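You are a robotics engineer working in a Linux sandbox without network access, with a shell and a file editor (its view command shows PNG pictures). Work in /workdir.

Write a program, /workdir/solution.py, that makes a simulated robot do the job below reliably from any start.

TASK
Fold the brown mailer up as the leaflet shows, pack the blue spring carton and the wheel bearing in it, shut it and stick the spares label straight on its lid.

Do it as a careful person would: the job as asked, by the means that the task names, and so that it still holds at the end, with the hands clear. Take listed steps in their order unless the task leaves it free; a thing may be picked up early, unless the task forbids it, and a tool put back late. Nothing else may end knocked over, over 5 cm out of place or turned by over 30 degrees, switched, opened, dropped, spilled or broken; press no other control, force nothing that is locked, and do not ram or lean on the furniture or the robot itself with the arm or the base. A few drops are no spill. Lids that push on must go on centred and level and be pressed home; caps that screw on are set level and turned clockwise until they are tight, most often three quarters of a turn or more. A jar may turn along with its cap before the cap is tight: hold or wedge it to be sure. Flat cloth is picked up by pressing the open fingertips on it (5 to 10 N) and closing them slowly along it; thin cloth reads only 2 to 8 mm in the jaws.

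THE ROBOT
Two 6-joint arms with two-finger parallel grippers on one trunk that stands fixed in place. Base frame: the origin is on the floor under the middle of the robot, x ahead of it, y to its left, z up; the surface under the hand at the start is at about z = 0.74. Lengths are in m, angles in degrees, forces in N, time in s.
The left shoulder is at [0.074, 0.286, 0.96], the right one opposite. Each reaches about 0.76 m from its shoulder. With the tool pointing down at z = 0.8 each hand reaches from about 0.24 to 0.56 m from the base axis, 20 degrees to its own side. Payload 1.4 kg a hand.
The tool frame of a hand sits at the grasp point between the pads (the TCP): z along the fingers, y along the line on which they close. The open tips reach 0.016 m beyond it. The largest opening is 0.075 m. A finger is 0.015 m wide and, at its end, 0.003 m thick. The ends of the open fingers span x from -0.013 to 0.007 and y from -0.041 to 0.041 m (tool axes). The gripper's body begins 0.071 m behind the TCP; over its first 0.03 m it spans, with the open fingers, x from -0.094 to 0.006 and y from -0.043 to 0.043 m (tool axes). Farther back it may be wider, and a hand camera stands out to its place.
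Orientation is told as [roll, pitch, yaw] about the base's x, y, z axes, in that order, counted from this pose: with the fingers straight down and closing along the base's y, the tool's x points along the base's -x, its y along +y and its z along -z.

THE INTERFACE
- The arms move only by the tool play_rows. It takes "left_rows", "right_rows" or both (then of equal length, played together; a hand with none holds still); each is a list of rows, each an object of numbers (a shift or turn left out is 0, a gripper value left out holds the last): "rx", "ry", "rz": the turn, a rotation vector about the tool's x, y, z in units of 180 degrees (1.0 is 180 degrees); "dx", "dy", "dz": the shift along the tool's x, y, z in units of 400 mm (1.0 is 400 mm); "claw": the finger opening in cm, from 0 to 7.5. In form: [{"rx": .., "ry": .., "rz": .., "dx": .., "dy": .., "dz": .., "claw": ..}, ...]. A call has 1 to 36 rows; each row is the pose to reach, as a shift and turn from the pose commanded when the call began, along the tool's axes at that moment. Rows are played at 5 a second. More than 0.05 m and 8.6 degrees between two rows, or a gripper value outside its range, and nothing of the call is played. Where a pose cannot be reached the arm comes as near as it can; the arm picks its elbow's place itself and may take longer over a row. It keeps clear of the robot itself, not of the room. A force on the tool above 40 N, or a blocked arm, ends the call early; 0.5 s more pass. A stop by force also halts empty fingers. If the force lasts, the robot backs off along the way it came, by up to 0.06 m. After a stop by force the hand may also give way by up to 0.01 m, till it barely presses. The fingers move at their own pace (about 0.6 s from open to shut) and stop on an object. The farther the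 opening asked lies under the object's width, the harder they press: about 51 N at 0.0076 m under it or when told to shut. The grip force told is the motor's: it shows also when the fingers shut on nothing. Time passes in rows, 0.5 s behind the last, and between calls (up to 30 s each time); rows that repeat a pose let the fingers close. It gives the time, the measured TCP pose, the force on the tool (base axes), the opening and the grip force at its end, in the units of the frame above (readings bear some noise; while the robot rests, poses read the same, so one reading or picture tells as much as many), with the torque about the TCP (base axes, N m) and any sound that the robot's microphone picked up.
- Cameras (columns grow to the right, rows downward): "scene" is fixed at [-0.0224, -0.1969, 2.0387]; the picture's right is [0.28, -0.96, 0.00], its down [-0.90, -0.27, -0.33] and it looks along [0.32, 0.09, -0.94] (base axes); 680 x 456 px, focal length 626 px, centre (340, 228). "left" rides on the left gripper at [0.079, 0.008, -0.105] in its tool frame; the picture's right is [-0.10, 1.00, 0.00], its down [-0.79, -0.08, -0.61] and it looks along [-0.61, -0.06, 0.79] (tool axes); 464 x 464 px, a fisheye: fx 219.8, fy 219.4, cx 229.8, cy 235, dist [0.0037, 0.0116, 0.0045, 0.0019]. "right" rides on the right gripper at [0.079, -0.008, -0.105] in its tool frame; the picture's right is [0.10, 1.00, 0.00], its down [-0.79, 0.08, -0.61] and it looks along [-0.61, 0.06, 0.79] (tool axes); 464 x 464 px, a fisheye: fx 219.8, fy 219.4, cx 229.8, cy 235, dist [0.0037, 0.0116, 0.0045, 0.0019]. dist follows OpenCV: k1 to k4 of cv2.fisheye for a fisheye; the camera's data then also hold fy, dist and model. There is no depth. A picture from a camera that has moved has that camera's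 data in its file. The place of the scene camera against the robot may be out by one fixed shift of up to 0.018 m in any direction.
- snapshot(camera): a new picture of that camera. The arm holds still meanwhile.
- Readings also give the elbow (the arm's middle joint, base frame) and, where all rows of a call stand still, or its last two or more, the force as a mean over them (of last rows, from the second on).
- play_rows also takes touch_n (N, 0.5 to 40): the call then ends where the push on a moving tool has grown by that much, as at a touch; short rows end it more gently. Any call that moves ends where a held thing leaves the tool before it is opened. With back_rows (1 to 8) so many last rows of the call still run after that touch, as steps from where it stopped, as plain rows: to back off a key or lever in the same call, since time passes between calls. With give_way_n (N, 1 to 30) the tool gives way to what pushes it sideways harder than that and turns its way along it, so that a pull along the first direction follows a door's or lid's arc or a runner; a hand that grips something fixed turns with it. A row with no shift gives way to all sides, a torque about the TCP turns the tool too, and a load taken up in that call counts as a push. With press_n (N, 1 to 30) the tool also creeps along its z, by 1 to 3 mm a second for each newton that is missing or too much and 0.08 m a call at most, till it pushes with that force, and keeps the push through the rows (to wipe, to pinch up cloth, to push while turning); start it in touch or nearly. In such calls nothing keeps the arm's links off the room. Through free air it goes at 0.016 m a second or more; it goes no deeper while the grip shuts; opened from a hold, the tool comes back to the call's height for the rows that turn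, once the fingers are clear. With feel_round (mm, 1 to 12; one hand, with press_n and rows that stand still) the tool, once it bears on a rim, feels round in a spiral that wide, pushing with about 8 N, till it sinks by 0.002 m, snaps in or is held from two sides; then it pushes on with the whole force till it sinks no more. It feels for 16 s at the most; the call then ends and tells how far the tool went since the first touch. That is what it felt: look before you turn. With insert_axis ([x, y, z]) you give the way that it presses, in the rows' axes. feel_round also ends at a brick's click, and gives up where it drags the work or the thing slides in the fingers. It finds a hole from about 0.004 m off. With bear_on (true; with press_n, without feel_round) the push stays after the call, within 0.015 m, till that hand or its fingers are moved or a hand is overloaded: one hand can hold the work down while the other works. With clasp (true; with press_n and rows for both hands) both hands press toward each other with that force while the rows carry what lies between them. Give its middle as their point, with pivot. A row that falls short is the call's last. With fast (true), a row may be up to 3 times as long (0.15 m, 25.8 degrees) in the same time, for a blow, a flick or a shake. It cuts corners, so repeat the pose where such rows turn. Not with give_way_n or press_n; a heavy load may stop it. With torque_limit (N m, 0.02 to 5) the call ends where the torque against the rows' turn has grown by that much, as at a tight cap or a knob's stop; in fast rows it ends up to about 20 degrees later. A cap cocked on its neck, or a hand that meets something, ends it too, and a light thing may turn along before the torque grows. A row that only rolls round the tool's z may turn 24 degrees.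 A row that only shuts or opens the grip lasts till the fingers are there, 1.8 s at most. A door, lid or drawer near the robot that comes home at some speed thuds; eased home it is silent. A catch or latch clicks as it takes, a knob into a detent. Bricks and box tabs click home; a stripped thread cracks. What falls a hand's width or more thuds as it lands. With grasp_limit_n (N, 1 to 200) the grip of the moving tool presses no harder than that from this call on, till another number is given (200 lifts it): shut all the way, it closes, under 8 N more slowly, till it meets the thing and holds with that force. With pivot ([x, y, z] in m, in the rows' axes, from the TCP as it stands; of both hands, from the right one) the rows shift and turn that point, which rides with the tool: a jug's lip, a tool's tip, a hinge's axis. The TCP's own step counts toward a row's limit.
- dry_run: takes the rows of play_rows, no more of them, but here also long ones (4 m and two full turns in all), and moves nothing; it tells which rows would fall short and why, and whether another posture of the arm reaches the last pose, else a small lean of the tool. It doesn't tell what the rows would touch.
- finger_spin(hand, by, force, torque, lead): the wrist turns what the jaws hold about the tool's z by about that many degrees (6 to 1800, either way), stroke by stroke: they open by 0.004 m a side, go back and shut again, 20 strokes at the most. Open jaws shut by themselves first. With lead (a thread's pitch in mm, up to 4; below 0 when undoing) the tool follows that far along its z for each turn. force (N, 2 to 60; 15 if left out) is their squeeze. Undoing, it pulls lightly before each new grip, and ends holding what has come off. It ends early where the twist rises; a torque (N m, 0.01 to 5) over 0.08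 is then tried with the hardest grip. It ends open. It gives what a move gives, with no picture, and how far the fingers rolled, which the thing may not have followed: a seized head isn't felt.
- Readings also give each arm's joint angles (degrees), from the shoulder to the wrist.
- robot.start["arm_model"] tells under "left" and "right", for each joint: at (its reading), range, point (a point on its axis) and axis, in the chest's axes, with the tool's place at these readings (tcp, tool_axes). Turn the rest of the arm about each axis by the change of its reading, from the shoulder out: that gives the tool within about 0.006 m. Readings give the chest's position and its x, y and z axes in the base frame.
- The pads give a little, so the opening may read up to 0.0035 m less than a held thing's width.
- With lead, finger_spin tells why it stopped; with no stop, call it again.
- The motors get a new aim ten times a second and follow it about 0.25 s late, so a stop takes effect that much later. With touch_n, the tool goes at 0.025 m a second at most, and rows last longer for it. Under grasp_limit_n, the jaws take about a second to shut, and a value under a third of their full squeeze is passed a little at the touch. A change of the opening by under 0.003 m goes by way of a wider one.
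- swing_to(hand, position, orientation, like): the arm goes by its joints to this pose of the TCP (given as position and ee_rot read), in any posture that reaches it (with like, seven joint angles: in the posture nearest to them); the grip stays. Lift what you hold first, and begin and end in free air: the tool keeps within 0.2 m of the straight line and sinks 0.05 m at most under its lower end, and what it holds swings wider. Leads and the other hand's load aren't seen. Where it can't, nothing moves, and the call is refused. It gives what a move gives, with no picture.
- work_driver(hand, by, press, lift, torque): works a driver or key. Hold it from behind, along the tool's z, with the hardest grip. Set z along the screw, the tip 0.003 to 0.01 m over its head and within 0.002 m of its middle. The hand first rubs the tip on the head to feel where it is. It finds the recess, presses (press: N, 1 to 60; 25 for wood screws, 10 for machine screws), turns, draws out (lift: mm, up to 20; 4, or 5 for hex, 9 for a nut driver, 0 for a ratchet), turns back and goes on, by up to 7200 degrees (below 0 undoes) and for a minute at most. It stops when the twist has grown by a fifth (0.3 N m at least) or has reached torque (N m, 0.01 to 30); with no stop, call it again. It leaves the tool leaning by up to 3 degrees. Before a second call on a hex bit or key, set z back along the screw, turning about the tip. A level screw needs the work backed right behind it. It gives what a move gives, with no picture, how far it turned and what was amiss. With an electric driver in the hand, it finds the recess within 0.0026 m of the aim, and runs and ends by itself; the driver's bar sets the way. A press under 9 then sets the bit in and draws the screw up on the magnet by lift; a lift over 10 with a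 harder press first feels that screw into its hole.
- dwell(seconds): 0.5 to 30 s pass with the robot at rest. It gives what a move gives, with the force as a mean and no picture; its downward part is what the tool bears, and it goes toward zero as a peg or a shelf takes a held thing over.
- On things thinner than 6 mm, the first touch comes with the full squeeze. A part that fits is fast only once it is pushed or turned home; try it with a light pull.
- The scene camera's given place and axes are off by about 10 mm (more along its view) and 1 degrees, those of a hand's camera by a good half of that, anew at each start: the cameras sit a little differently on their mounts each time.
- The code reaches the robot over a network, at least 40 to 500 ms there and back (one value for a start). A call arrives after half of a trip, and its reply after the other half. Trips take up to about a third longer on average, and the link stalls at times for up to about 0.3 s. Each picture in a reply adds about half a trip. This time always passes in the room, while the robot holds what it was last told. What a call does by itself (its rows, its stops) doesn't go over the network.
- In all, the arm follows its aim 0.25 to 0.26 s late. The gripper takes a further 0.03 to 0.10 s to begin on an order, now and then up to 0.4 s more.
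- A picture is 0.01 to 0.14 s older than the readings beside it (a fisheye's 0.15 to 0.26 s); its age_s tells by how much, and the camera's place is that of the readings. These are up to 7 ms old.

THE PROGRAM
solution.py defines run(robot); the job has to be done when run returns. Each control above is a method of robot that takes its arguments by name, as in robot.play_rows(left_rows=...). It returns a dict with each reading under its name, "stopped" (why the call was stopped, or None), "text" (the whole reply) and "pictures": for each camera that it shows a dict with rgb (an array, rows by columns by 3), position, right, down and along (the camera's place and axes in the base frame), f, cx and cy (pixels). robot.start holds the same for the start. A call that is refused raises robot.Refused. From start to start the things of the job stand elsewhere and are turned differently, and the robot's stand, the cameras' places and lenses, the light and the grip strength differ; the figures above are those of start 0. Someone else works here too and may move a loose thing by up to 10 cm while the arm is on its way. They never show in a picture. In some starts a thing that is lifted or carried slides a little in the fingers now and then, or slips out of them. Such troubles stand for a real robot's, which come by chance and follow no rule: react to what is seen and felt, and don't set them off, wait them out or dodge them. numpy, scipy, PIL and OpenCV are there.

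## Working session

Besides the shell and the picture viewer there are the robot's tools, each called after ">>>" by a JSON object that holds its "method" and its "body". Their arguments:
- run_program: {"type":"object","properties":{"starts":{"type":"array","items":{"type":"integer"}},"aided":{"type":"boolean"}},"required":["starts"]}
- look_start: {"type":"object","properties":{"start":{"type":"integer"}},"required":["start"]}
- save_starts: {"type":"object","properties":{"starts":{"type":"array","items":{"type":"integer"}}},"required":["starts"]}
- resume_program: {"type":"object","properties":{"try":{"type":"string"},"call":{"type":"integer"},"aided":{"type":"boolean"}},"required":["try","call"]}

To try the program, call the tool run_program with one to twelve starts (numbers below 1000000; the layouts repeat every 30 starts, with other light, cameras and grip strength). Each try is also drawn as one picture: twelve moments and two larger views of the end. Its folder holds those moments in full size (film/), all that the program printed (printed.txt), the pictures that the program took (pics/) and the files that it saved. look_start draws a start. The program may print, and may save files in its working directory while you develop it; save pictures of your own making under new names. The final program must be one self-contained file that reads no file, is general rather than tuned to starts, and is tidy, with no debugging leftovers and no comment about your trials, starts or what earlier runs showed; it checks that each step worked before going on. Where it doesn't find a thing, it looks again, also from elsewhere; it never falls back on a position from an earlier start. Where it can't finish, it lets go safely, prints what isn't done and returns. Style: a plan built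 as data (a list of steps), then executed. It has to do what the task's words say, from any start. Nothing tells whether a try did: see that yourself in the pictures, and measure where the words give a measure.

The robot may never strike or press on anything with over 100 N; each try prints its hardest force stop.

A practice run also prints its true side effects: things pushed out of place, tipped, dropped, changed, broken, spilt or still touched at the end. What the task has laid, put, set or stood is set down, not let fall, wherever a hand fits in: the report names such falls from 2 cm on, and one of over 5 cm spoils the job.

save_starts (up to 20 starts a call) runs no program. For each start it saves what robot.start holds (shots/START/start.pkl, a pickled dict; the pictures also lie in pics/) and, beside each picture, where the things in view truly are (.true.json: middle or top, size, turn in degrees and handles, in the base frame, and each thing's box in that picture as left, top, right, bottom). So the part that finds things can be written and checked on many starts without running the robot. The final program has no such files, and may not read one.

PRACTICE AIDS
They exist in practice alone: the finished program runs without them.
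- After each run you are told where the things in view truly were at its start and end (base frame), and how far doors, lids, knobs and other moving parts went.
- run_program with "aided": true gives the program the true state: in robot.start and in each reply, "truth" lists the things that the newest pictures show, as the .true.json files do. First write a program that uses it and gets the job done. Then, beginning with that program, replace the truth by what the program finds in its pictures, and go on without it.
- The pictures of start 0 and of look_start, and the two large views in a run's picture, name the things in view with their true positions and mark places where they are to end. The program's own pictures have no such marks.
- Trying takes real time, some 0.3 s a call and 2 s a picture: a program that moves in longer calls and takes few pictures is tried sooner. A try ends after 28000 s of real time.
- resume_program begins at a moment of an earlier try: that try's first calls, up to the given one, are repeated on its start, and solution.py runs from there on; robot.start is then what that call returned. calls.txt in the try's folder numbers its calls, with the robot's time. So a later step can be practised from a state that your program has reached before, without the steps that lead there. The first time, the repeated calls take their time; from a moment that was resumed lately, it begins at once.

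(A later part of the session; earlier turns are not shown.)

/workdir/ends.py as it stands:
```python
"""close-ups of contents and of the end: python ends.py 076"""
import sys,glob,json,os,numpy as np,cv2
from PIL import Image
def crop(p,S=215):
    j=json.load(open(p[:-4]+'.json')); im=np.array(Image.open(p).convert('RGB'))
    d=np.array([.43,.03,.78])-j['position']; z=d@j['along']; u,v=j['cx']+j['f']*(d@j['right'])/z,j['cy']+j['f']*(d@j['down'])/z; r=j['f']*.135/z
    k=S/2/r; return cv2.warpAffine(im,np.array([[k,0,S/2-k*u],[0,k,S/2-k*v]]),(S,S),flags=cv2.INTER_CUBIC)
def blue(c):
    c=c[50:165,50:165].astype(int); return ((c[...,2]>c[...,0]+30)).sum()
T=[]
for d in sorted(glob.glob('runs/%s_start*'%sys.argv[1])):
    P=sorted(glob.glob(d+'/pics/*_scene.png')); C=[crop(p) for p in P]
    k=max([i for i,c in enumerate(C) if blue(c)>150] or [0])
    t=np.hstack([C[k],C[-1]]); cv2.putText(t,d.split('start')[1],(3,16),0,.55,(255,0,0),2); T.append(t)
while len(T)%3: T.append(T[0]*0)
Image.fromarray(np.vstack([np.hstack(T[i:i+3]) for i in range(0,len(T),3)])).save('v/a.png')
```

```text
get the carton out of the way
get the bearing out of the way
push the blank within reach
pick the tuck flap up
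pick the tuck flap up
draw the blank to where there is room
pick the front wall up
stand the front wall up
stand the back wall up
bring the right side within reach
fold the right front ear in
fold the right back ear in
crease the right side
roll the right wall over the ears
click the right wall's tabs home
bring the left side within reach
fold the left front ear in
fold the left back ear in
crease the left side
roll the left wall over the ears
click the left wall's tabs home
bring the mailer to where it can be shut
pack the carton
pack the bearing
see that both lie in the mailer
fold the lid's left wing in
bend the tuck flap
fold the lid's right wing in
shut the lid
take the label
lay the label on the lid
press the label down
see that the label sits straight
The mailer is packed, shut and labelled.

start 415: the program ran to its end; ended at 1213 s after 513 calls; force stops 0; side effects: none; picture: runs/077_start415/film.png
truly, at the start (base frame, m): brown mailer middle [0.365, -0.014, 0.741], turned -122.0 degrees; blue spring carton middle [0.256, 0.274, 0.749], turned 36.0 degrees; brown mailer inside top [0.368, -0.017, 0.743], turned -122.0 degrees; wheel bearing middle [0.512, 0.179, 0.748], turned -166.0 degrees; spares label middle [0.463, -0.329, 0.815], turned -58.0 degrees; brown mailer right outer wall middle [0.299, -0.118, 0.741], turned to -0.0 degrees (shut 90.0, open 0.0); brown mailer right wall top middle [0.281, -0.146, 0.741], turned to 0.0 degrees (shut 90.0, open 0.0); brown mailer left front ear middle [0.355, 0.128, 0.741], turned to -0.0 degrees (shut 90.0, open 0.0); brown mailer right inner wall middle [0.264, -0.173, 0.741], turned to 0.0 degrees (shut 90.0, open 0.0); brown mailer right back ear middle [0.374, -0.157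, 0.741], turned to 0.0 degrees (shut 90.0, open 0.0); brown mailer right front ear middle [0.232, -0.066, 0.741], turned to -0.0 degrees (shut 90.0, open 0.0); brown mailer front wall middle [0.292, 0.032, 0.741], turned to 0.0 degrees (shut 90.0, open 0.0); brown mailer left outer wall middle [0.431, 0.089, 0.741], turned to -0.0 degrees (shut 90.0, open 0.0); brown mailer left wall top middle [0.448, 0.117, 0.741], turned to 0.0 degrees (shut 90.0, open 0.0); brown mailer back wall middle [0.437, -0.061, 0.741], turned to -0.0 degrees (shut 90.0, open 0.0); brown mailer right lid wing middle [0.454, -0.194, 0.741], turned to 0.0 degrees (shut 90.0, open 0.0)
truly, at the end (base frame, m): brown mailer middle [0.436, 0.035, 0.741], turned -79.0 degrees; spares label middle [0.443, 0.009, 0.8], turned -79.0 degrees; label feeder middle [0.495, -0.309, 0.777], turned -58.0 degrees; brown mailer left wall top middle [0.418, 0.124, 0.801], turned to 81.5 degrees (shut 90.0, open 0.0); brown mailer left outer wall middle [0.418, 0.127, 0.771], turned to 89.6 degrees (shut 90.0, open 0.0); brown mailer left back ear middle [0.449, 0.13, 0.769], turned to 89.5 degrees (shut 90.0, open 0.0); brown mailer left inner wall middle [0.419, 0.12, 0.773], turned to 97.7 degrees (shut 90.0, open 0.0); brown mailer left lid wing middle [0.421, 0.113, 0.777], turned to 97.6 degrees (shut 90.0, open 0.0)
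truly, parts that move: brown mailer right outer wall turns from 90 (shut) to 0 (open) degrees: -0 at the start, -0 to 90.6 on the way, 89.6 at the end; brown mailer right wall top turns from 90 (shut) to 0 (open) degrees: 0 at the start, -0.1 to 98.4 on the way, 82.1 at the end; brown mailer left front ear turns from 90 (shut) to 0 (open) degrees: -0 at the start, -19.6 to 171.3 on the way, 89.5 at the end; brown mailer right inner wall turns from 90 (shut) to 0 (open) degrees: 0 at the start, 0 to 110.6 on the way, 97.2 at the end; brown mailer right back ear turns from 90 (shut) to 0 (open) degrees: 0 at the start, -1.3 to 172 on the way, 89.5 at the end; brown mailer right front ear turns from 90 (shut) to 0 (open) degrees: -0 at the start, -19.6 to 168.9 on the way, 89.5 at the end; brown mailer front wall turns from 90 (shut) to 0 (open) degrees: 0 at the start, 0 to 145 on the way, 85.8 at the end; brown mailer left outer wall turns from 90 (shut) to 0 (open) degrees: -0 at the start, -0 to 90.6 on the way, 89.6 at the end
find the things
get the carton out of the way
get the bearing out of the way
push the blank within reach
pick the tuck flap up
draw the blank to where there is room
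pick the front wall up
stand the front wall up
stand the back wall up
bring the right side within reach
fold the right front ear in
fold the right back ear in
crease the right side
roll the right wall over the ears
click the right wall's tabs home
bring the left side within reach
fold the left front ear in
fold the left back ear in
crease the left side
roll the left wall over the ears
click the left wall's tabs home
bring the mailer to where it can be shut
pack the carton
pack the bearing
see that both lie in the mailer
fold the lid's left wing in
bend the tuck flap
fold the lid's right wing in
shut the lid
take the label
lay the label on the lid
press the label down
see that the label sits straight
The mailer is packed, shut and labelled.

start 416: the program ran to its end; ended at 984 s after 481 calls; force stops 0; side effects: none; picture: runs/077_start416/film.png
truly, at the start (base frame, m): brown mailer middle [0.393, -0.052, 0.741], turned -25.0 degrees; blue spring carton middle [0.474, 0.346, 0.749], turned -160.0 degrees; brown mailer inside top [0.394, -0.048, 0.743], turned -25.0 degrees; wheel bearing middle [0.378, 0.263, 0.748], turned -154.0 degrees; spares label middle [0.402, -0.387, 0.815], turned -125.0 degrees; brown mailer front wall middle [0.356, -0.129, 0.741], turned to 0.0 degrees (shut 90.0, open 0.0); brown mailer left back ear middle [0.325, 0.074, 0.741], turned to 0.0 degrees (shut 90.0, open 0.0); brown mailer left lid wing middle [0.372, 0.148, 0.741], turned to 0.0 degrees (shut 90.0, open 0.0); brown mailer left front ear middle [0.253, -0.079, 0.741], turned to -0.0 degrees (shut 90.0, open 0.0); brown mailer left wall top middle [0.252, 0.015, 0.741], turned to -0.0 degrees (shut 90.0, open 0.0); brown mailer left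 outer wall middle [0.281, 0.001, 0.741], turned to -0.0 degrees (shut 90.0, open 0.0); brown mailer left inner wall middle [0.223, 0.029, 0.741], turned to -0.0 degrees (shut 90.0, open 0.0); brown mailer back wall middle [0.429, 0.026, 0.741], turned to -0.0 degrees (shut 90.0, open 0.0); brown mailer lid middle [0.466, 0.102, 0.741], turned to -0.0 degrees (shut 90.0, open 0.0); brown mailer right front ear middle [0.46, -0.177, 0.741], turned to -0.0 degrees (shut 90.0, open 0.0); brown mailer right outer wall middle [0.504, -0.104, 0.741], turned to -0.0 degrees (shut 90.0, open 0.0)
truly, at the end (base frame, m): brown mailer middle [0.438, 0.026, 0.741], turned -85.0 degrees; spares label middle [0.439, 0.01, 0.8], turned -84.0 degrees; label feeder middle [0.433, -0.409, 0.777], turned -125.0 degrees; brown mailer left wall top middle [0.429, 0.116, 0.801], turned to 82.3 degrees (shut 90.0, open 0.0); brown mailer left outer wall middle [0.429, 0.119, 0.771], turned to 89.6 degrees (shut 90.0, open 0.0); brown mailer left inner wall middle [0.43, 0.112, 0.772], turned to 96.9 degrees (shut 90.0, open 0.0); brown mailer left lid wing middle [0.431, 0.103, 0.777], turned to 103.1 degrees (shut 90.0, open 0.0)
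truly, parts that move: brown mailer front wall turns from 90 (shut) to 0 (open) degrees: 0 at the start, 0 to 144.1 on the way, 85.8 at the end; brown mailer left back ear turns from 90 (shut) to 0 (open) degrees: 0 at the start, -5 to 171.4 on the way, 89.5 at the end; brown mailer left lid wing turns from 90 (shut) to 0 (open) degrees: 0 at the start, 0 to 171.9 on the way, 103.1 at the end; brown mailer left front ear turns from 90 (shut) to 0 (open) degrees: -0 at the start, -17.3 to 171.6 on the way, 89.5 at the end; brown mailer left wall top turns from 90 (shut) to 0 (open) degrees: -0 at the start, -0 to 98.2 on the way, 82.3 at the end; brown mailer left outer wall turns from 90 (shut) to 0 (open) degrees: -0 at the start, -0 to 90.6 on the way, 89.6 at the end; brown mailer left inner wall turns from 90 (shut) to 0 (open) degrees: -0 at the start, -0 to 110 on the way, 96.9 at the end; brown mailer back wall turns from 90 (shut) to 0 (open) degrees: -0 at the start, -0.2 to 138 on the way, 91.3 at the end
find the things
get the carton out of the way
get the bearing out of the way
Trouble while trying to get the bearing out of the way: the bearing has moved
get the bearing out of the way
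push the blank within reach
pick the tuck flap up
draw the blank to where there is room
pick the front wall up
stand the front wall up
stand the back wall up
Trouble while trying to stand the back wall up: there is no room to raise the back wall
draw the blank to where there is room
stand the back wall up
bring the right side within reach
fold the right front ear in
fold the right back ear in
crease the right side
roll the right wall over the ears
click the right wall's tabs home
bring the left side within reach
fold the left front ear in
fold the left back ear in
crease the left side
roll the left wall over the ears
click the left wall's tabs home
bring the mailer to where it can be shut
pack the carton
pack the bearing
see that both lie in the mailer
fold the lid's left wing in
bend the tuck flap
fold the lid's right wing in
shut the lid
take the label
lay the label on the lid
press the label down
see that the label sits straight
The mailer is packed, shut and labelled.

start 417: the program ran to its end; ended at 1020 s after 491 calls; force stops 0; side effects: none; picture: runs/077_start417/film.png
truly, at the start (base frame, m): brown mailer middle [0.433, 0.11, 0.741], turned -106.0 degrees; blue spring carton middle [0.574, 0.499, 0.749], turned -7.0 degrees; brown mailer inside top [0.437, 0.109, 0.743], turned -106.0 degrees; wheel bearing middle [0.592, 0.339, 0.748], turned -116.0 degrees; spares label middle [0.642, -0.201, 0.815], turned -68.0 degrees; brown mailer right front ear middle [0.321, 0.023, 0.741], turned to -0.0 degrees (shut 90.0, open 0.0); brown mailer right inner wall middle [0.382, -0.071, 0.741], turned to 0.0 degrees (shut 90.0, open 0.0); brown mailer right wall top middle [0.391, -0.04, 0.741], turned to 0.0 degrees (shut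 90.0, open 0.0); brown mailer right outer wall middle [0.4, -0.008, 0.741], turned to -0.0 degrees (shut 90.0, open 0.0); brown mailer front wall middle [0.35, 0.133, 0.741], turned to 0.0 degrees (shut 90.0, open 0.0); brown mailer right back ear middle [0.484, -0.023, 0.741], turned to 0.0 degrees (shut 90.0, open 0.0); brown mailer back wall middle [0.516, 0.087, 0.741], turned to -0.0 degrees (shut 90.0, open 0.0); brown mailer right lid wing middle [0.57, -0.035, 0.741], turned to 0.0 degrees (shut 90.0, open 0.0); brown mailer left front ear middle [0.382, 0.244, 0.741], turned to -0.0 degrees (shut 90.0, open 0.0); brown mailer left outer wall middle [0.466, 0.229, 0.741], turned to -0.0 degrees (shut 90.0, open 0.0); brown mailer lid middle [0.597, 0.065, 0.741], turned to -0.0 degrees (shut 90.0, open 0.0)
truly, at the end (base frame, m): brown mailer middle [0.441, 0.026, 0.741], turned -80.0 degrees; spares label middle [0.446, 0.016, 0.8], turned -81.0 degrees; brown mailer left wall top middle [0.425, 0.115, 0.801], turned to 81.6 degrees (shut 90.0, open 0.0); brown mailer left outer wall middle [0.425, 0.119, 0.771], turned to 89.6 degrees (shut 90.0, open 0.0); brown mailer left inner wall middle [0.426, 0.112, 0.773], turned to 97.7 degrees (shut 90.0, open 0.0); brown mailer left lid wing middle [0.428, 0.104, 0.777], turned to 98.4 degrees (shut 90.0, open 0.0)
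truly, parts that move: brown mailer right front ear turns from 90 (shut) to 0 (open) degrees: -0 at the start, -21.8 to 156.9 on the way, 89.5 at the end; brown mailer right inner wall turns from 90 (shut) to 0 (open) degrees: 0 at the start, 0 to 111 on the way, 98.4 at the end; brown mailer right wall top turns from 90 (shut) to 0 (open) degrees: 0 at the start, -0.1 to 98.4 on the way, 80.8 at the end; brown mailer right outer wall turns from 90 (shut) to 0 (open) degrees: -0 at the start, -0 to 90.5 on the way, 89.6 at the end; brown mailer front wall turns from 90 (shut) to 0 (open) degrees: 0 at the start, 0 to 145.8 on the way, 86.2 at the end; brown mailer right back ear turns from 90 (shut) to 0 (open) degrees: 0 at the start, -1.2 to 172 on the way, 89.5 at the end; brown mailer back wall turns from 90 (shut) to 0 (open) degrees: -0 at the start, -0.2 to 138.4 on the way, 91.3 at the end; brown mailer right lid wing turns from 90 (shut) to 0 (open) degrees: 0 at the start, 0 to 168.4 on the way, 98.9 at the end
find the things
get the carton out of the way
get the bearing out of the way
push the blank within reach
pick the tuck flap up
draw the blank to where there is room
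pick the front wall up
stand the front wall up
stand the back wall up
bring the right side within reach
fold the right front ear in
fold the right back ear in
crease the right side
roll the right wall over the ears
click the right wall's tabs home
bring the left side within reach
fold the left front ear in
fold the left back ear in
crease the left side
roll the left wall over the ears
click the left wall's tabs home
bring the mailer to where it can be shut
pack the carton
pack the bearing
see that both lie in the mailer
fold the lid's left wing in
bend the tuck flap
fold the lid's right wing in
shut the lid
take the label
lay the label on the lid
press the label down
see that the label sits straight
The mailer is packed, shut and labelled.

start 418: the program ran to its end; ended at 1148 s after 482 calls; force stops 0; side effects: none; picture: runs/077_start418/film.png
truly, at the start (base frame, m): brown mailer middle [0.475, 0.161, 0.742], turned -90.0 degrees; blue spring carton middle [0.665, 0.534, 0.749], turned 58.0 degrees; brown mailer inside top [0.479, 0.161, 0.743], turned -90.0 degrees; wheel bearing middle [0.574, 0.369, 0.748], turned -132.0 degrees; spares label middle [0.621, -0.205, 0.815], turned -113.0 degrees; brown mailer right front ear middle [0.39, 0.046, 0.742], turned to 0.0 degrees (shut 90.0, open 0.0); brown mailer right inner wall middle [0.474, -0.027, 0.742], turned to 0.0 degrees (shut 90.0, open 0.0); brown mailer right wall top middle [0.474, 0.005, 0.742], turned to 0.0 degrees (shut 90.0, open 0.0); brown mailer right outer wall middle [0.474, 0.038, 0.742], turned to 0.0 degrees (shut 90.0, open 0.0); brown mailer front wall middle [0.389, 0.161, 0.742], turned to 0.0 degrees (shut 90.0, open 0.0); brown mailer right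 back ear middle [0.559, 0.046, 0.742], turned to -0.0 degrees (shut 90.0, open 0.0); brown mailer left front ear middle [0.39, 0.276, 0.742], turned to -0.0 degrees (shut 90.0, open 0.0); brown mailer back wall middle [0.561, 0.161, 0.742], turned to 0.0 degrees (shut 90.0, open 0.0); brown mailer left inner wall middle [0.475, 0.349, 0.742], turned to 0.0 degrees (shut 90.0, open 0.0); brown mailer left outer wall middle [0.475, 0.284, 0.742], turned to -0.0 degrees (shut 90.0, open 0.0); brown mailer left wall top middle [0.475, 0.317, 0.742], turned to 0.0 degrees (shut 90.0, open 0.0)
truly, at the end (base frame, m): brown mailer middle [0.43, 0.026, 0.741], turned -82.0 degrees; spares label middle [0.438, 0.009, 0.8], turned -82.0 degrees; brown mailer left wall top middle [0.418, 0.115, 0.801], turned to 82.0 degrees (shut 90.0, open 0.0); brown mailer left outer wall middle [0.418, 0.119, 0.771], turned to 89.6 degrees (shut 90.0, open 0.0); brown mailer left inner wall middle [0.419, 0.112, 0.772], turned to 97.2 degrees (shut 90.0, open 0.0); brown mailer left lid wing middle [0.42, 0.104, 0.777], turned to 99.8 degrees (shut 90.0, open 0.0)
truly, parts that move: brown mailer right front ear turns from 90 (shut) to 0 (open) degrees: 0 at the start, -19 to 164 on the way, 89.5 at the end; brown mailer right inner wall turns from 90 (shut) to 0 (open) degrees: 0 at the start, 0 to 110.2 on the way, 96.3 at the end; brown mailer right wall top turns from 90 (shut) to 0 (open) degrees: 0 at the start, 0 to 98.2 on the way, 83 at the end; brown mailer right outer wall turns from 90 (shut) to 0 (open) degrees: 0 at the start, 0 to 90.6 on the way, 89.6 at the end; brown mailer front wall turns from 90 (shut) to 0 (open) degrees: 0 at the start, 0 to 144.8 on the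 way, 86 at the end; brown mailer right back ear turns from 90 (shut) to 0 (open) degrees: -0 at the start, -1.2 to 172 on the way, 89.5 at the end; brown mailer left front ear turns from 90 (shut) to 0 (open) degrees: -0 at the start, -19 to 171.8 on the way, 89.5 at the end; brown mailer back wall turns from 90 (shut) to 0 (open) degrees: 0 at the start, -0.1 to 137.2 on the way, 91.3 at the end
find the things
get the carton out of the way
get the bearing out of the way
push the blank within reach
pick the tuck flap up
draw the blank to where there is room
pick the front wall up
stand the front wall up
stand the back wall up
bring the right side within reach
fold the right front ear in
fold the right back ear in
crease the right side
roll the right wall over the ears
click the right wall's tabs home
bring the left side within reach
fold the left front ear in
fold the left back ear in
crease the left side
roll the left wall over the ears
click the left wall's tabs home
bring the mailer to where it can be shut
pack the carton
pack the bearing
see that both lie in the mailer
fold the lid's left wing in
bend the tuck flap
fold the lid's right wing in
shut the lid
take the label
lay the label on the lid
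press the label down
see that the label sits straight
The mailer is packed, shut and labelled.

start 419: the program ran to its end; ended at 1260 s after 514 calls; force stops 0; side effects: none; picture: runs/077_start419/film.png
truly, at the start (base frame, m): brown mailer middle [0.319, 0.033, 0.741], turned -117.0 degrees; blue spring carton middle [0.515, 0.166, 0.749], turned 53.0 degrees; brown mailer inside top [0.323, 0.031, 0.743], turned -117.0 degrees; wheel bearing middle [0.366, 0.274, 0.748], turned 159.0 degrees; spares label middle [0.437, -0.383, 0.815], turned -115.0 degrees; brown mailer right back ear middle [0.342, -0.108, 0.741], turned to 0.0 degrees (shut 90.0, open 0.0); brown mailer left front ear middle [0.296, 0.174, 0.741], turned to -0.0 degrees (shut 90.0, open 0.0); brown mailer right outer wall middle [0.263, -0.077, 0.741], turned to -0.0 degrees (shut 90.0, open 0.0); brown mailer left outer wall middle [0.375, 0.142, 0.741], turned to -0.0 degrees (shut 90.0, open 0.0); brown mailer right wall top middle [0.248, -0.106, 0.741], turned to 0.0 degrees (shut 90.0, open 0.0); brown mailer front wall middle [0.243, 0.072, 0.741], turned to 0.0 degrees (shut 90.0, open 0.0); brown mailer left wall top middle [0.39, 0.171, 0.741], turned to 0.0 degrees (shut 90.0, open 0.0); brown mailer right inner wall middle [0.233, -0.134, 0.741], turned to 0.0 degrees (shut 90.0, open 0.0); brown mailer right lid wing middle [0.424, -0.138, 0.741], turned to 0.0 degrees (shut 90.0, open 0.0); brown mailer back wall middle [0.396, -0.007, 0.741], turned to -0.0 degrees (shut 90.0, open 0.0); brown mailer left inner wall middle [0.405, 0.2, 0.741], turned to 0.0 degrees (shut 90.0, open 0.0)
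truly, at the end (base frame, m): brown mailer middle [0.427, 0.03, 0.741], turned -80.0 degrees; spares label middle [0.428, 0.013, 0.8], turned -78.0 degrees; brown mailer left wall top middle [0.411, 0.119, 0.801], turned to 80.6 degrees (shut 90.0, open 0.0); brown mailer left outer wall middle [0.411, 0.122, 0.771], turned to 89.6 degrees (shut 90.0, open 0.0); brown mailer left inner wall middle [0.412, 0.115, 0.773], turned to 98.6 degrees (shut 90.0, open 0.0); brown mailer left back ear middle [0.442, 0.124, 0.769], turned to 89.5 degrees (shut 90.0, open 0.0); brown mailer left lid wing middle [0.414, 0.108, 0.777], turned to 97.7 degrees (shut 90.0, open 0.0)
truly, parts that move: brown mailer right back ear turns from 90 (shut) to 0 (open) degrees: 0 at the start, -1.2 to 171.6 on the way, 89.5 at the end; brown mailer left front ear turns from 90 (shut) to 0 (open) degrees: -0 at the start, -17 to 170.9 on the way, 89.5 at the end; brown mailer right outer wall turns from 90 (shut) to 0 (open) degrees: -0 at the start, -0 to 90.9 on the way, 89.6 at the end; brown mailer left outer wall turns from 90 (shut) to 0 (open) degrees: -0 at the start, -0 to 90.8 on the way, 89.6 at the end; brown mailer right wall top turns from 90 (shut) to 0 (open) degrees: 0 at the start, -0.1 to 97.2 on the way, 80.7 at the end; brown mailer front wall turns from 90 (shut) to 0 (open) degrees: 0 at the start, 0 to 144 on the way, 85.2 at the end; brown mailer left wall top turns from 90 (shut) to 0 (open) degrees: 0 at the start, -0.1 to 96 on the way, 80.6 at the end; brown mailer right inner wall turns from 90 (shut) to 0 (open) degrees: 0 at the start, -0.1 to 109.6 on the way, 98.5 at the end
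find the things
get the carton out of the way
get the bearing out of the way
push the blank within reach
pick the tuck flap up
draw the blank to where there is room
pick the front wall up
stand the front wall up
stand the back wall up
bring the right side within reach
fold the right front ear in
fold the right back ear in
crease the right side
roll the right wall over the ears
click the right wall's tabs home
bring the left side within reach
fold the left front ear in
fold the left back ear in
crease the left side
roll the left wall over the ears
click the left wall's tabs home
bring the mailer to where it can be shut
pack the carton
pack the bearing
see that both lie in the mailer
fold the lid's left wing in
bend the tuck flap
fold the lid's right wing in
shut the lid
take the label
lay the label on the lid
press the label down
see that the label sits straight
see that the label sits straight
Trouble while trying to see that the label sits straight: it didn't take
see that the label sits straight
see that the label sits straight
Trouble while trying to see that the label sits straight: it didn't take
see that the label sits straight
see that the label sits straight
Trouble while trying to see that the label sits straight: it didn't take
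see that the label sits straight
see that the label sits straight
The mailer is packed, shut and labelled.

start 420: the program ran to its end; ended at 1353 s after 528 calls; force stops 0; side effects: none; picture: runs/077_start420/film.png
truly, at the start (base frame, m): brown mailer middle [0.322, -0.147, 0.741], turned -98.0 degrees; blue spring carton middle [0.367, 0.288, 0.749], turned 104.0 degrees; brown mailer inside top [0.326, -0.148, 0.743], turned -98.0 degrees; wheel bearing middle [0.511, 0.111, 0.748], turned -177.0 degrees; spares label middle [0.431, -0.405, 0.815], turned -70.0 degrees; brown mailer left inner wall middle [0.347, 0.04, 0.741], turned to 0.0 degrees (shut 90.0, open 0.0); brown mailer right outer wall middle [0.306, -0.269, 0.741], turned to -0.0 degrees (shut 90.0, open 0.0); brown mailer right back ear middle [0.391, -0.272, 0.741], turned to 0.0 degrees (shut 90.0, open 0.0); brown mailer left wall top middle [0.342, 0.008, 0.741], turned to 0.0 degrees (shut 90.0, open 0.0); brown mailer back wall middle [0.407, -0.158, 0.741], turned to -0.0 degrees (shut 90.0, open 0.0); brown mailer right wall top middle [0.301, -0.301, 0.741], turned to 0.0 degrees (shut 90.0, open 0.0); brown mailer right front ear middle [0.223, -0.25, 0.741], turned to -0.0 degrees (shut 90.0, open 0.0); brown mailer left outer wall middle [0.338, -0.025, 0.741], turned to -0.0 degrees (shut 90.0, open 0.0); brown mailer front wall middle [0.237, -0.136, 0.741], turned to 0.0 degrees (shut 90.0, open 0.0); brown mailer right inner wall middle [0.297, -0.334, 0.741], turned to 0.0 degrees (shut 90.0, open 0.0); brown mailer left front ear middle [0.253, -0.022, 0.741], turned to -0.0 degrees (shut 90.0, open 0.0)
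truly, at the end (base frame, m): brown mailer middle [0.447, 0.021, 0.741], turned -80.0 degrees; spares label middle [0.452, -0.003, 0.8], turned -78.0 degrees; label feeder middle [0.466, -0.392, 0.777], turned -70.0 degrees; brown mailer left wall top middle [0.431, 0.11, 0.801], turned to 81.6 degrees (shut 90.0, open 0.0); brown mailer left outer wall middle [0.431, 0.113, 0.771], turned to 89.6 degrees (shut 90.0, open 0.0); brown mailer left inner wall middle [0.432, 0.106, 0.772], turned to 97.6 degrees (shut 90.0, open 0.0); brown mailer left lid wing middle [0.434, 0.099, 0.777], turned to 97.0 degrees (shut 90.0, open 0.0)
truly, parts that move: brown mailer left inner wall turns from 90 (shut) to 0 (open) degrees: 0 at the start, -0.1 to 109.6 on the way, 97.6 at the end; brown mailer right outer wall turns from 90 (shut) to 0 (open) degrees: -0 at the start, -0 to 90.6 on the way, 89.6 at the end; brown mailer right back ear turns from 90 (shut) to 0 (open) degrees: 0 at the start, -1.3 to 172 on the way, 89.5 at the end; brown mailer left wall top turns from 90 (shut) to 0 (open) degrees: 0 at the start, -0.1 to 98.5 on the way, 81.6 at the end; brown mailer back wall turns from 90 (shut) to 0 (open) degrees: -0 at the start, -0.2 to 138.6 on the way, 91.3 at the end; brown mailer right wall top turns from 90 (shut) to 0 (open) degrees: 0 at the start, -0.1 to 98.5 on the way, 81.4 at the end; brown mailer right front ear turns from 90 (shut) to 0 (open) degrees: -0 at the start, -16.7 to 168 on the way, 89.5 at the end; brown mailer left outer wall turns from 90 (shut) to 0 (open) degrees: -0 at the start, -0 to 90.6 on the way, 89.6 at the end
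find the things
get the carton out of the way
get the bearing out of the way
push the blank within reach
pick the tuck flap up
draw the blank to where there is room
pick the front wall up
stand the front wall up
stand the back wall up
Trouble while trying to stand the back wall up: there is no room to raise the back wall
push the blank within reach
draw the blank to where there is room
stand the back wall up
bring the right side within reach
fold the right front ear in
fold the right back ear in
crease the right side
roll the right wall over the ears
click the right wall's tabs home
bring the left side within reach
fold the left front ear in
fold the left back ear in
crease the left side
roll the left wall over the ears
click the left wall's tabs home
bring the mailer to where it can be shut
pack the carton
pack the bearing
see that both lie in the mailer
fold the lid's left wing in
bend the tuck flap
fold the lid's right wing in
shut the lid
take the label
lay the label on the lid
press the label down
see that the label sits straight
The mailer is packed, shut and labelled.

start 421: the program ran to its end; ended at 1056 s after 509 calls; force stops 0; side effects: none; picture: runs/077_start421/film.png
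truly, at the start (base frame, m): brown mailer middle [0.37, 0.041, 0.741], turned -58.0 degrees; blue spring carton middle [0.419, 0.395, 0.749], turned -25.0 degrees; brown mailer inside top [0.373, 0.043, 0.743], turned -58.0 degrees; wheel bearing middle [0.52, 0.459, 0.748], turned -149.0 degrees; spares label middle [0.556, -0.279, 0.815], turned -59.0 degrees; brown mailer left inner wall middle [0.271, 0.201, 0.741], turned to 0.0 degrees (shut 90.0, open 0.0); brown mailer left wall top middle [0.288, 0.173, 0.741], turned to 0.0 degrees (shut 90.0, open 0.0); brown mailer left back ear middle [0.382, 0.183, 0.741], turned to 0.0 degrees (shut 90.0, open 0.0); brown mailer left outer wall middle [0.305, 0.145, 0.741], turned to -0.0 degrees (shut 90.0, open 0.0); brown mailer left lid wing middle [0.461, 0.219, 0.741], turned to 0.0 degrees (shut 90.0, open 0.0); brown mailer left front ear middle [0.238, 0.094, 0.741], turned to -0.0 degrees (shut 90.0, open 0.0); brown mailer back wall middle [0.443, 0.086, 0.741], turned to -0.0 degrees (shut 90.0, open 0.0); brown mailer lid middle [0.515, 0.131, 0.741], turned to -0.0 degrees (shut 90.0, open 0.0); brown mailer front wall middle [0.297, -0.004, 0.741], turned to 0.0 degrees (shut 90.0, open 0.0); brown mailer tuck flap middle [0.584, 0.173, 0.741], turned to -0.0 degrees (shut 90.0, open 0.0); brown mailer right back ear middle [0.503, -0.012, 0.741], turned to 0.0 degrees (shut 90.0, open 0.0)
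truly, at the end (base frame, m): brown mailer middle [0.424, 0.021, 0.741], turned -82.0 degrees; spares label middle [0.425, 0.006, 0.8], turned -82.0 degrees; label feeder middle [0.589, -0.26, 0.777], turned -59.0 degrees; brown mailer left wall top middle [0.411, 0.11, 0.801], turned to 81.6 degrees (shut 90.0, open 0.0); brown mailer left outer wall middle [0.411, 0.114, 0.771], turned to 89.6 degrees (shut 90.0, open 0.0); brown mailer left inner wall middle [0.412, 0.107, 0.772], turned to 97.6 degrees (shut 90.0, open 0.0); brown mailer left lid wing middle [0.413, 0.1, 0.777], turned to 97.5 degrees (shut 90.0, open 0.0)
truly, parts that move: brown mailer left inner wall turns from 90 (shut) to 0 (open) degrees: 0 at the start, -0.1 to 110.9 on the way, 97.6 at the end; brown mailer left wall top turns from 90 (shut) to 0 (open) degrees: 0 at the start, -0.1 to 98.2 on the way, 81.6 at the end; brown mailer left back ear turns from 90 (shut) to 0 (open) degrees: 0 at the start, -4.9 to 171.2 on the way, 89.5 at the end; brown mailer left outer wall turns from 90 (shut) to 0 (open) degrees: -0 at the start, -0.3 to 90.6 on the way, 89.6 at the end; brown mailer left lid wing turns from 90 (shut) to 0 (open) degrees: 0 at the start, 0 to 162.8 on the way, 97.5 at the end; brown mailer left front ear turns from 90 (shut) to 0 (open) degrees: -0 at the start, -17.7 to 168.6 on the way, 89.5 at the end; brown mailer back wall turns from 90 (shut) to 0 (open) degrees: -0 at the start, -0.1 to 137.9 on the way, 91.3 at the end; brown mailer lid turns from 90 (shut) to 0 (open) degrees: -0 at the start, -1.9 to 91.1 on the way, 91.1 at the end
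find the things
get the carton out of the way
get the bearing out of the way
push the blank within reach
pick the tuck flap up
draw the blank to where there is room
pick the front wall up
stand the front wall up
stand the back wall up
Trouble while trying to stand the back wall up: there is no room to raise the back wall
draw the blank to where there is room
stand the back wall up
bring the right side within reach
fold the right front ear in
fold the right back ear in
crease the right side
roll the right wall over the ears
click the right wall's tabs home
bring the left side within reach
fold the left front ear in
fold the left back ear in
crease the left side
roll the left wall over the ears
click the left wall's tabs home
bring the mailer to where it can be shut
pack the carton
pack the bearing
see that both lie in the mailer
fold the lid's left wing in
bend the tuck flap
fold the lid's right wing in
shut the lid
take the label
lay the label on the lid
press the label down
see that the label sits straight
The mailer is packed, shut and labelled.

start 422: the program ran to its end; ended at 1130 s after 531 calls; force stops 0; side effects: none; picture: runs/077_start422/film.png
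truly, at the start (base frame, m): brown mailer middle [0.482, -0.135, 0.741], turned -109.0 degrees; blue spring carton middle [0.406, 0.163, 0.749], turned -151.0 degrees; brown mailer inside top [0.486, -0.136, 0.743], turned -109.0 degrees; wheel bearing middle [0.571, 0.121, 0.748], turned -164.0 degrees; spares label middle [0.584, -0.396, 0.815], turned -110.0 degrees; brown mailer right front ear middle [0.365, -0.216, 0.741], turned to -0.0 degrees (shut 90.0, open 0.0); brown mailer right wall top middle [0.432, -0.282, 0.741], turned to 0.0 degrees (shut 90.0, open 0.0); brown mailer right outer wall middle [0.442, -0.251, 0.741], turned to -0.0 degrees (shut 90.0, open 0.0); brown mailer right inner wall middle [0.421, -0.313, 0.741], turned to 0.0 degrees (shut 90.0, open 0.0); brown mailer front wall middle [0.401, -0.107, 0.741], turned to 0.0 degrees (shut 90.0, open 0.0); brown mailer right back ear middle [0.525, -0.271, 0.741], turned to 0.0 degrees (shut 90.0, open 0.0); brown mailer back wall middle [0.564, -0.163, 0.741], turned to -0.0 degrees (shut 90.0, open 0.0); brown mailer left front ear middle [0.44, 0.001, 0.741], turned to -0.0 degrees (shut 90.0, open 0.0); brown mailer left outer wall middle [0.522, -0.018, 0.741], turned to -0.0 degrees (shut 90.0, open 0.0); brown mailer right lid wing middle [0.611, -0.288, 0.741], turned to 0.0 degrees (shut 90.0, open 0.0); brown mailer left wall top middle [0.533, 0.013, 0.741], turned to 0.0 degrees (shut 90.0, open 0.0)
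truly, at the end (base frame, m): brown mailer middle [0.428, 0.036, 0.741], turned -84.0 degrees; spares label middle [0.433, 0.018, 0.8], turned -83.0 degrees; label feeder middle [0.619, -0.409, 0.777], turned -110.0 degrees; brown mailer left wall top middle [0.418, 0.125, 0.801], turned to 81.6 degrees (shut 90.0, open 0.0); brown mailer left outer wall middle [0.417, 0.129, 0.771], turned to 89.6 degrees (shut 90.0, open 0.0); brown mailer left inner wall middle [0.418, 0.122, 0.772], turned to 97.6 degrees (shut 90.0, open 0.0); brown mailer left lid wing middle [0.419, 0.114, 0.777], turned to 99.8 degrees (shut 90.0, open 0.0)
truly, parts that move: brown mailer right front ear turns from 90 (shut) to 0 (open) degrees: -0 at the start, -17.3 to 167.4 on the way, 89.5 at the end; brown mailer right wall top turns from 90 (shut) to 0 (open) degrees: 0 at the start, 0 to 98.5 on the way, 81.8 at the end; brown mailer right outer wall turns from 90 (shut) to 0 (open) degrees: -0 at the start, -0.1 to 90.6 on the way, 89.6 at the end; brown mailer right inner wall turns from 90 (shut) to 0 (open) degrees: 0 at the start, 0 to 110.3 on the way, 97.4 at the end; brown mailer front wall turns from 90 (shut) to 0 (open) degrees: 0 at the start, 0 to 144.1 on the way, 86.1 at the end; brown mailer right back ear turns from 90 (shut) to 0 (open) degrees: 0 at the start, -1.3 to 172 on the way, 89.5 at the end; brown mailer back wall turns from 90 (shut) to 0 (open) degrees: -0 at the start, -0.2 to 138.4 on the way, 91.3 at the end; brown mailer left front ear turns from 90 (shut) to 0 (open) degrees: -0 at the start, -17.3 to 167.5 on the way, 89.5 at the end
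find the things
get the carton out of the way
get the bearing out of the way
push the blank within reach
pick the tuck flap up
pick the tuck flap up
draw the blank to where there is room
pick the front wall up
stand the front wall up
stand the back wall up
bring the right side within reach
fold the right front ear in
fold the right back ear in
crease the right side
roll the right wall over the ears
click the right wall's tabs home
bring the left side within reach
fold the left front ear in
fold the left back ear in
crease the left side
roll the left wall over the ears
click the left wall's tabs home
bring the mailer to where it can be shut
pack the carton
pack the bearing
see that both lie in the mailer
fold the lid's left wing in
bend the tuck flap
fold the lid's right wing in
shut the lid
take the label
lay the label on the lid
press the label down
see that the label sits straight
The mailer is packed, shut and labelled.

start 423: the program ran to its end; ended at 1262 s after 521 calls; force stops 1, the hardest at 40 N; side effects: none; picture: runs/077_start423/film.png
truly, at the start (base frame, m): brown mailer middle [0.396, 0.046, 0.741], turned 172.0 degrees; blue spring carton middle [0.258, 0.419, 0.749], turned -56.0 degrees; brown mailer inside top [0.396, 0.042, 0.743], turned 172.0 degrees; wheel bearing middle [0.378, 0.259, 0.748], turned 40.0 degrees; spares label middle [0.47, -0.313, 0.815], turned -59.0 degrees; brown mailer right back ear middle [0.27, -0.021, 0.741], turned to 0.0 degrees (shut 90.0, open 0.0); brown mailer right lid wing middle [0.269, -0.109, 0.741], turned to 0.0 degrees (shut 90.0, open 0.0); brown mailer back wall middle [0.384, -0.04, 0.741], turned to -0.0 degrees (shut 90.0, open 0.0); brown mailer lid middle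 [0.372, -0.123, 0.741], turned to -0.0 degrees (shut 90.0, open 0.0); brown mailer right outer wall middle [0.275, 0.063, 0.741], turned to -0.0 degrees (shut 90.0, open 0.0); brown mailer right front ear middle [0.295, 0.146, 0.741], turned to -0.0 degrees (shut 90.0, open 0.0); brown mailer right wall top middle [0.242, 0.068, 0.741], turned to -0.0 degrees (shut 90.0, open 0.0); brown mailer front wall middle [0.409, 0.13, 0.741], turned to 0.0 degrees (shut 90.0, open 0.0); brown mailer right inner wall middle [0.21, 0.073, 0.741], turned to 0.0 degrees (shut 90.0, open 0.0); brown mailer tuck flap middle [0.36, -0.203, 0.741], turned to -0.0 degrees (shut 90.0, open 0.0); brown mailer left lid wing middle [0.474, -0.139, 0.741], turned to 0.0 degrees (shut 90.0, open 0.0)
truly, at the end (base frame, m): brown mailer middle [0.44, 0.026, 0.741], turned -74.0 degrees; spares label middle [0.442, 0.002, 0.8], turned -73.0 degrees; label feeder middle [0.503, -0.294, 0.777], turned -59.0 degrees; brown mailer left wall top middle [0.415, 0.113, 0.801], turned to 85.4 degrees (shut 90.0, open 0.0); brown mailer left outer wall middle [0.414, 0.116, 0.771], turned to 89.5 degrees (shut 90.0, open 0.0); brown mailer left inner wall middle [0.416, 0.109, 0.772], turned to 93.8 degrees (shut 90.0, open 0.0); brown mailer left lid wing middle [0.419, 0.101, 0.777], turned to 99.8 degrees (shut 90.0, open 0.0)
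truly, parts that move: brown mailer right back ear turns from 90 (shut) to 0 (open) degrees: 0 at the start, -1.2 to 171.9 on the way, 89.5 at the end; brown mailer right lid wing turns from 90 (shut) to 0 (open) degrees: 0 at the start, -0.1 to 171.1 on the way, 99.7 at the end; brown mailer back wall turns from 90 (shut) to 0 (open) degrees: -0 at the start, -0.2 to 138.6 on the way, 91.3 at the end; brown mailer lid turns from 90 (shut) to 0 (open) degrees: -0 at the start, -4.1 to 91.1 on the way, 91.1 at the end; brown mailer right outer wall turns from 90 (shut) to 0 (open) degrees: -0 at the start, -0.2 to 90.6 on the way, 89.6 at the end; brown mailer right front ear turns from 90 (shut) to 0 (open) degrees: -0 at the start, -18.2 to 162.2 on the way, 89.5 at the end; brown mailer right wall top turns from 90 (shut) to 0 (open) degrees: -0 at the start, -0 to 98.9 on the way, 80.9 at the end; brown mailer front wall turns from 90 (shut) to 0 (open) degrees: 0 at the start, -0.1 to 144.5 on the way, 85.5 at the end
find the things
get the carton out of the way
get the bearing out of the way
push the blank within reach
pick the tuck flap up
draw the blank to where there is room
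pick the front wall up
stand the front wall up
stand the back wall up
bring the right side within reach
fold the right front ear in
fold the right back ear in
crease the right side
roll the right wall over the ears
click the right wall's tabs home
bring the left side within reach
fold the left front ear in
fold the left back ear in
crease the left side
roll the left wall over the ears
click the left wall's tabs home
bring the mailer to where it can be shut
pack the carton
pack the bearing
see that both lie in the mailer
fold the lid's left wing in
bend the tuck flap
fold the lid's right wing in
shut the lid
take the label
lay the label on the lid
press the label down
see that the label sits straight
The mailer is packed, shut and labelled.
```

```bash
cd /workdir && cmp solution.py old/final_076.py && python ends.py 077 && ls -la v/a.png && wc -l solution.py
```

```text
-rw-r--r-- 1 agent agent 1333356 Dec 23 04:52 v/a.png
3052 solution.py
```

View /workdir/v/a.png

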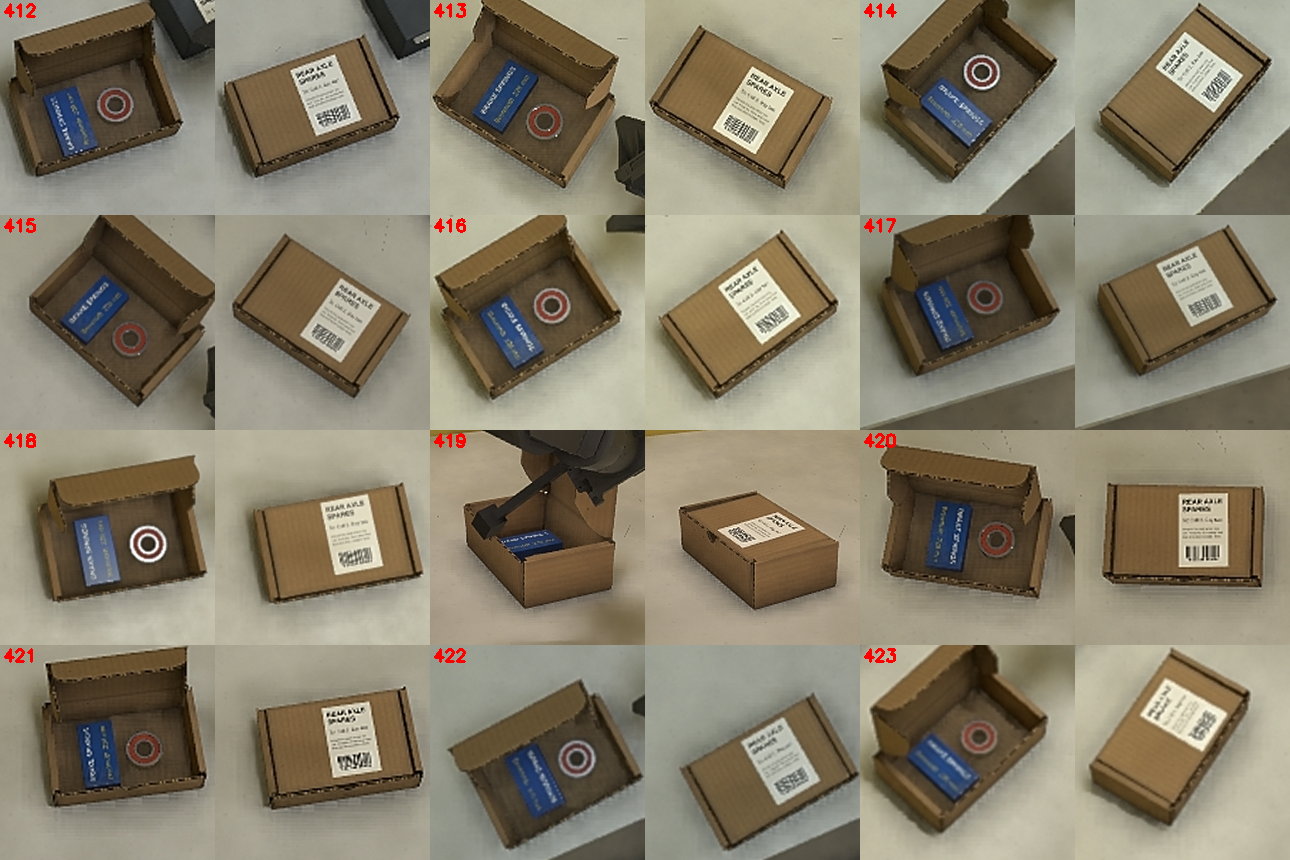

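```bash
cd /workdir && cat runs/077_start419/printed.txt | tail -80; ls runs/077_start419; ls runs/077_start419/pics | tail -40
```

```text
find the things
get the carton out of the way
get the bearing out of the way
push the blank within reach
pick the tuck flap up
draw the blank to where there is room
pick the front wall up
stand the front wall up
stand the back wall up
bring the right side within reach
fold the right front ear in
fold the right back ear in
crease the right side
roll the right wall over the ears
click the right wall's tabs home
bring the left side within reach
fold the left front ear in
fold the left back ear in
crease the left side
roll the left wall over the ears
click the left wall's tabs home
bring the mailer to where it can be shut
pack the carton
pack the bearing
see that both lie in the mailer
fold the lid's left wing in
bend the tuck flap
fold the lid's right wing in
shut the lid
take the label
lay the label on the lid
press the label down
see that the label sits straight
see that the label sits straight
Trouble while trying to see that the label sits straight: it didn't take
see that the label sits straight
see that the label sits straight
Trouble while trying to see that the label sits straight: it didn't take
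see that the label sits straight
see that the label sits straight
Trouble while trying to see that the label sits straight: it didn't take
see that the label sits straight
see that the label sits straight
The mailer is packed, shut and labelled.
calls.txt
film
film.png
pics
printed.txt
solution.py
495_right.json
495_right.png
498_scene.json
498_scene.png
500_right.json
500_right.png
502_right.json
502_right.png
509_scene.json
509_scene.png
511_right.json
511_right.png
517_left.json
517_left.png
518_left.json
518_left.png
527_scene.json
527_scene.png
551_scene.json
551_scene.png
552_scene.json
552_scene.png
553_scene.json
553_scene.png
554_scene.json
554_scene.png
555_scene.json
555_scene.png
556_scene.json
556_scene.png
557_scene.json
557_scene.png
558_scene.json
558_scene.png
559_scene.json
559_scene.png
560_scene.json
560_scene.png
561_scene.json
561_scene.png
```

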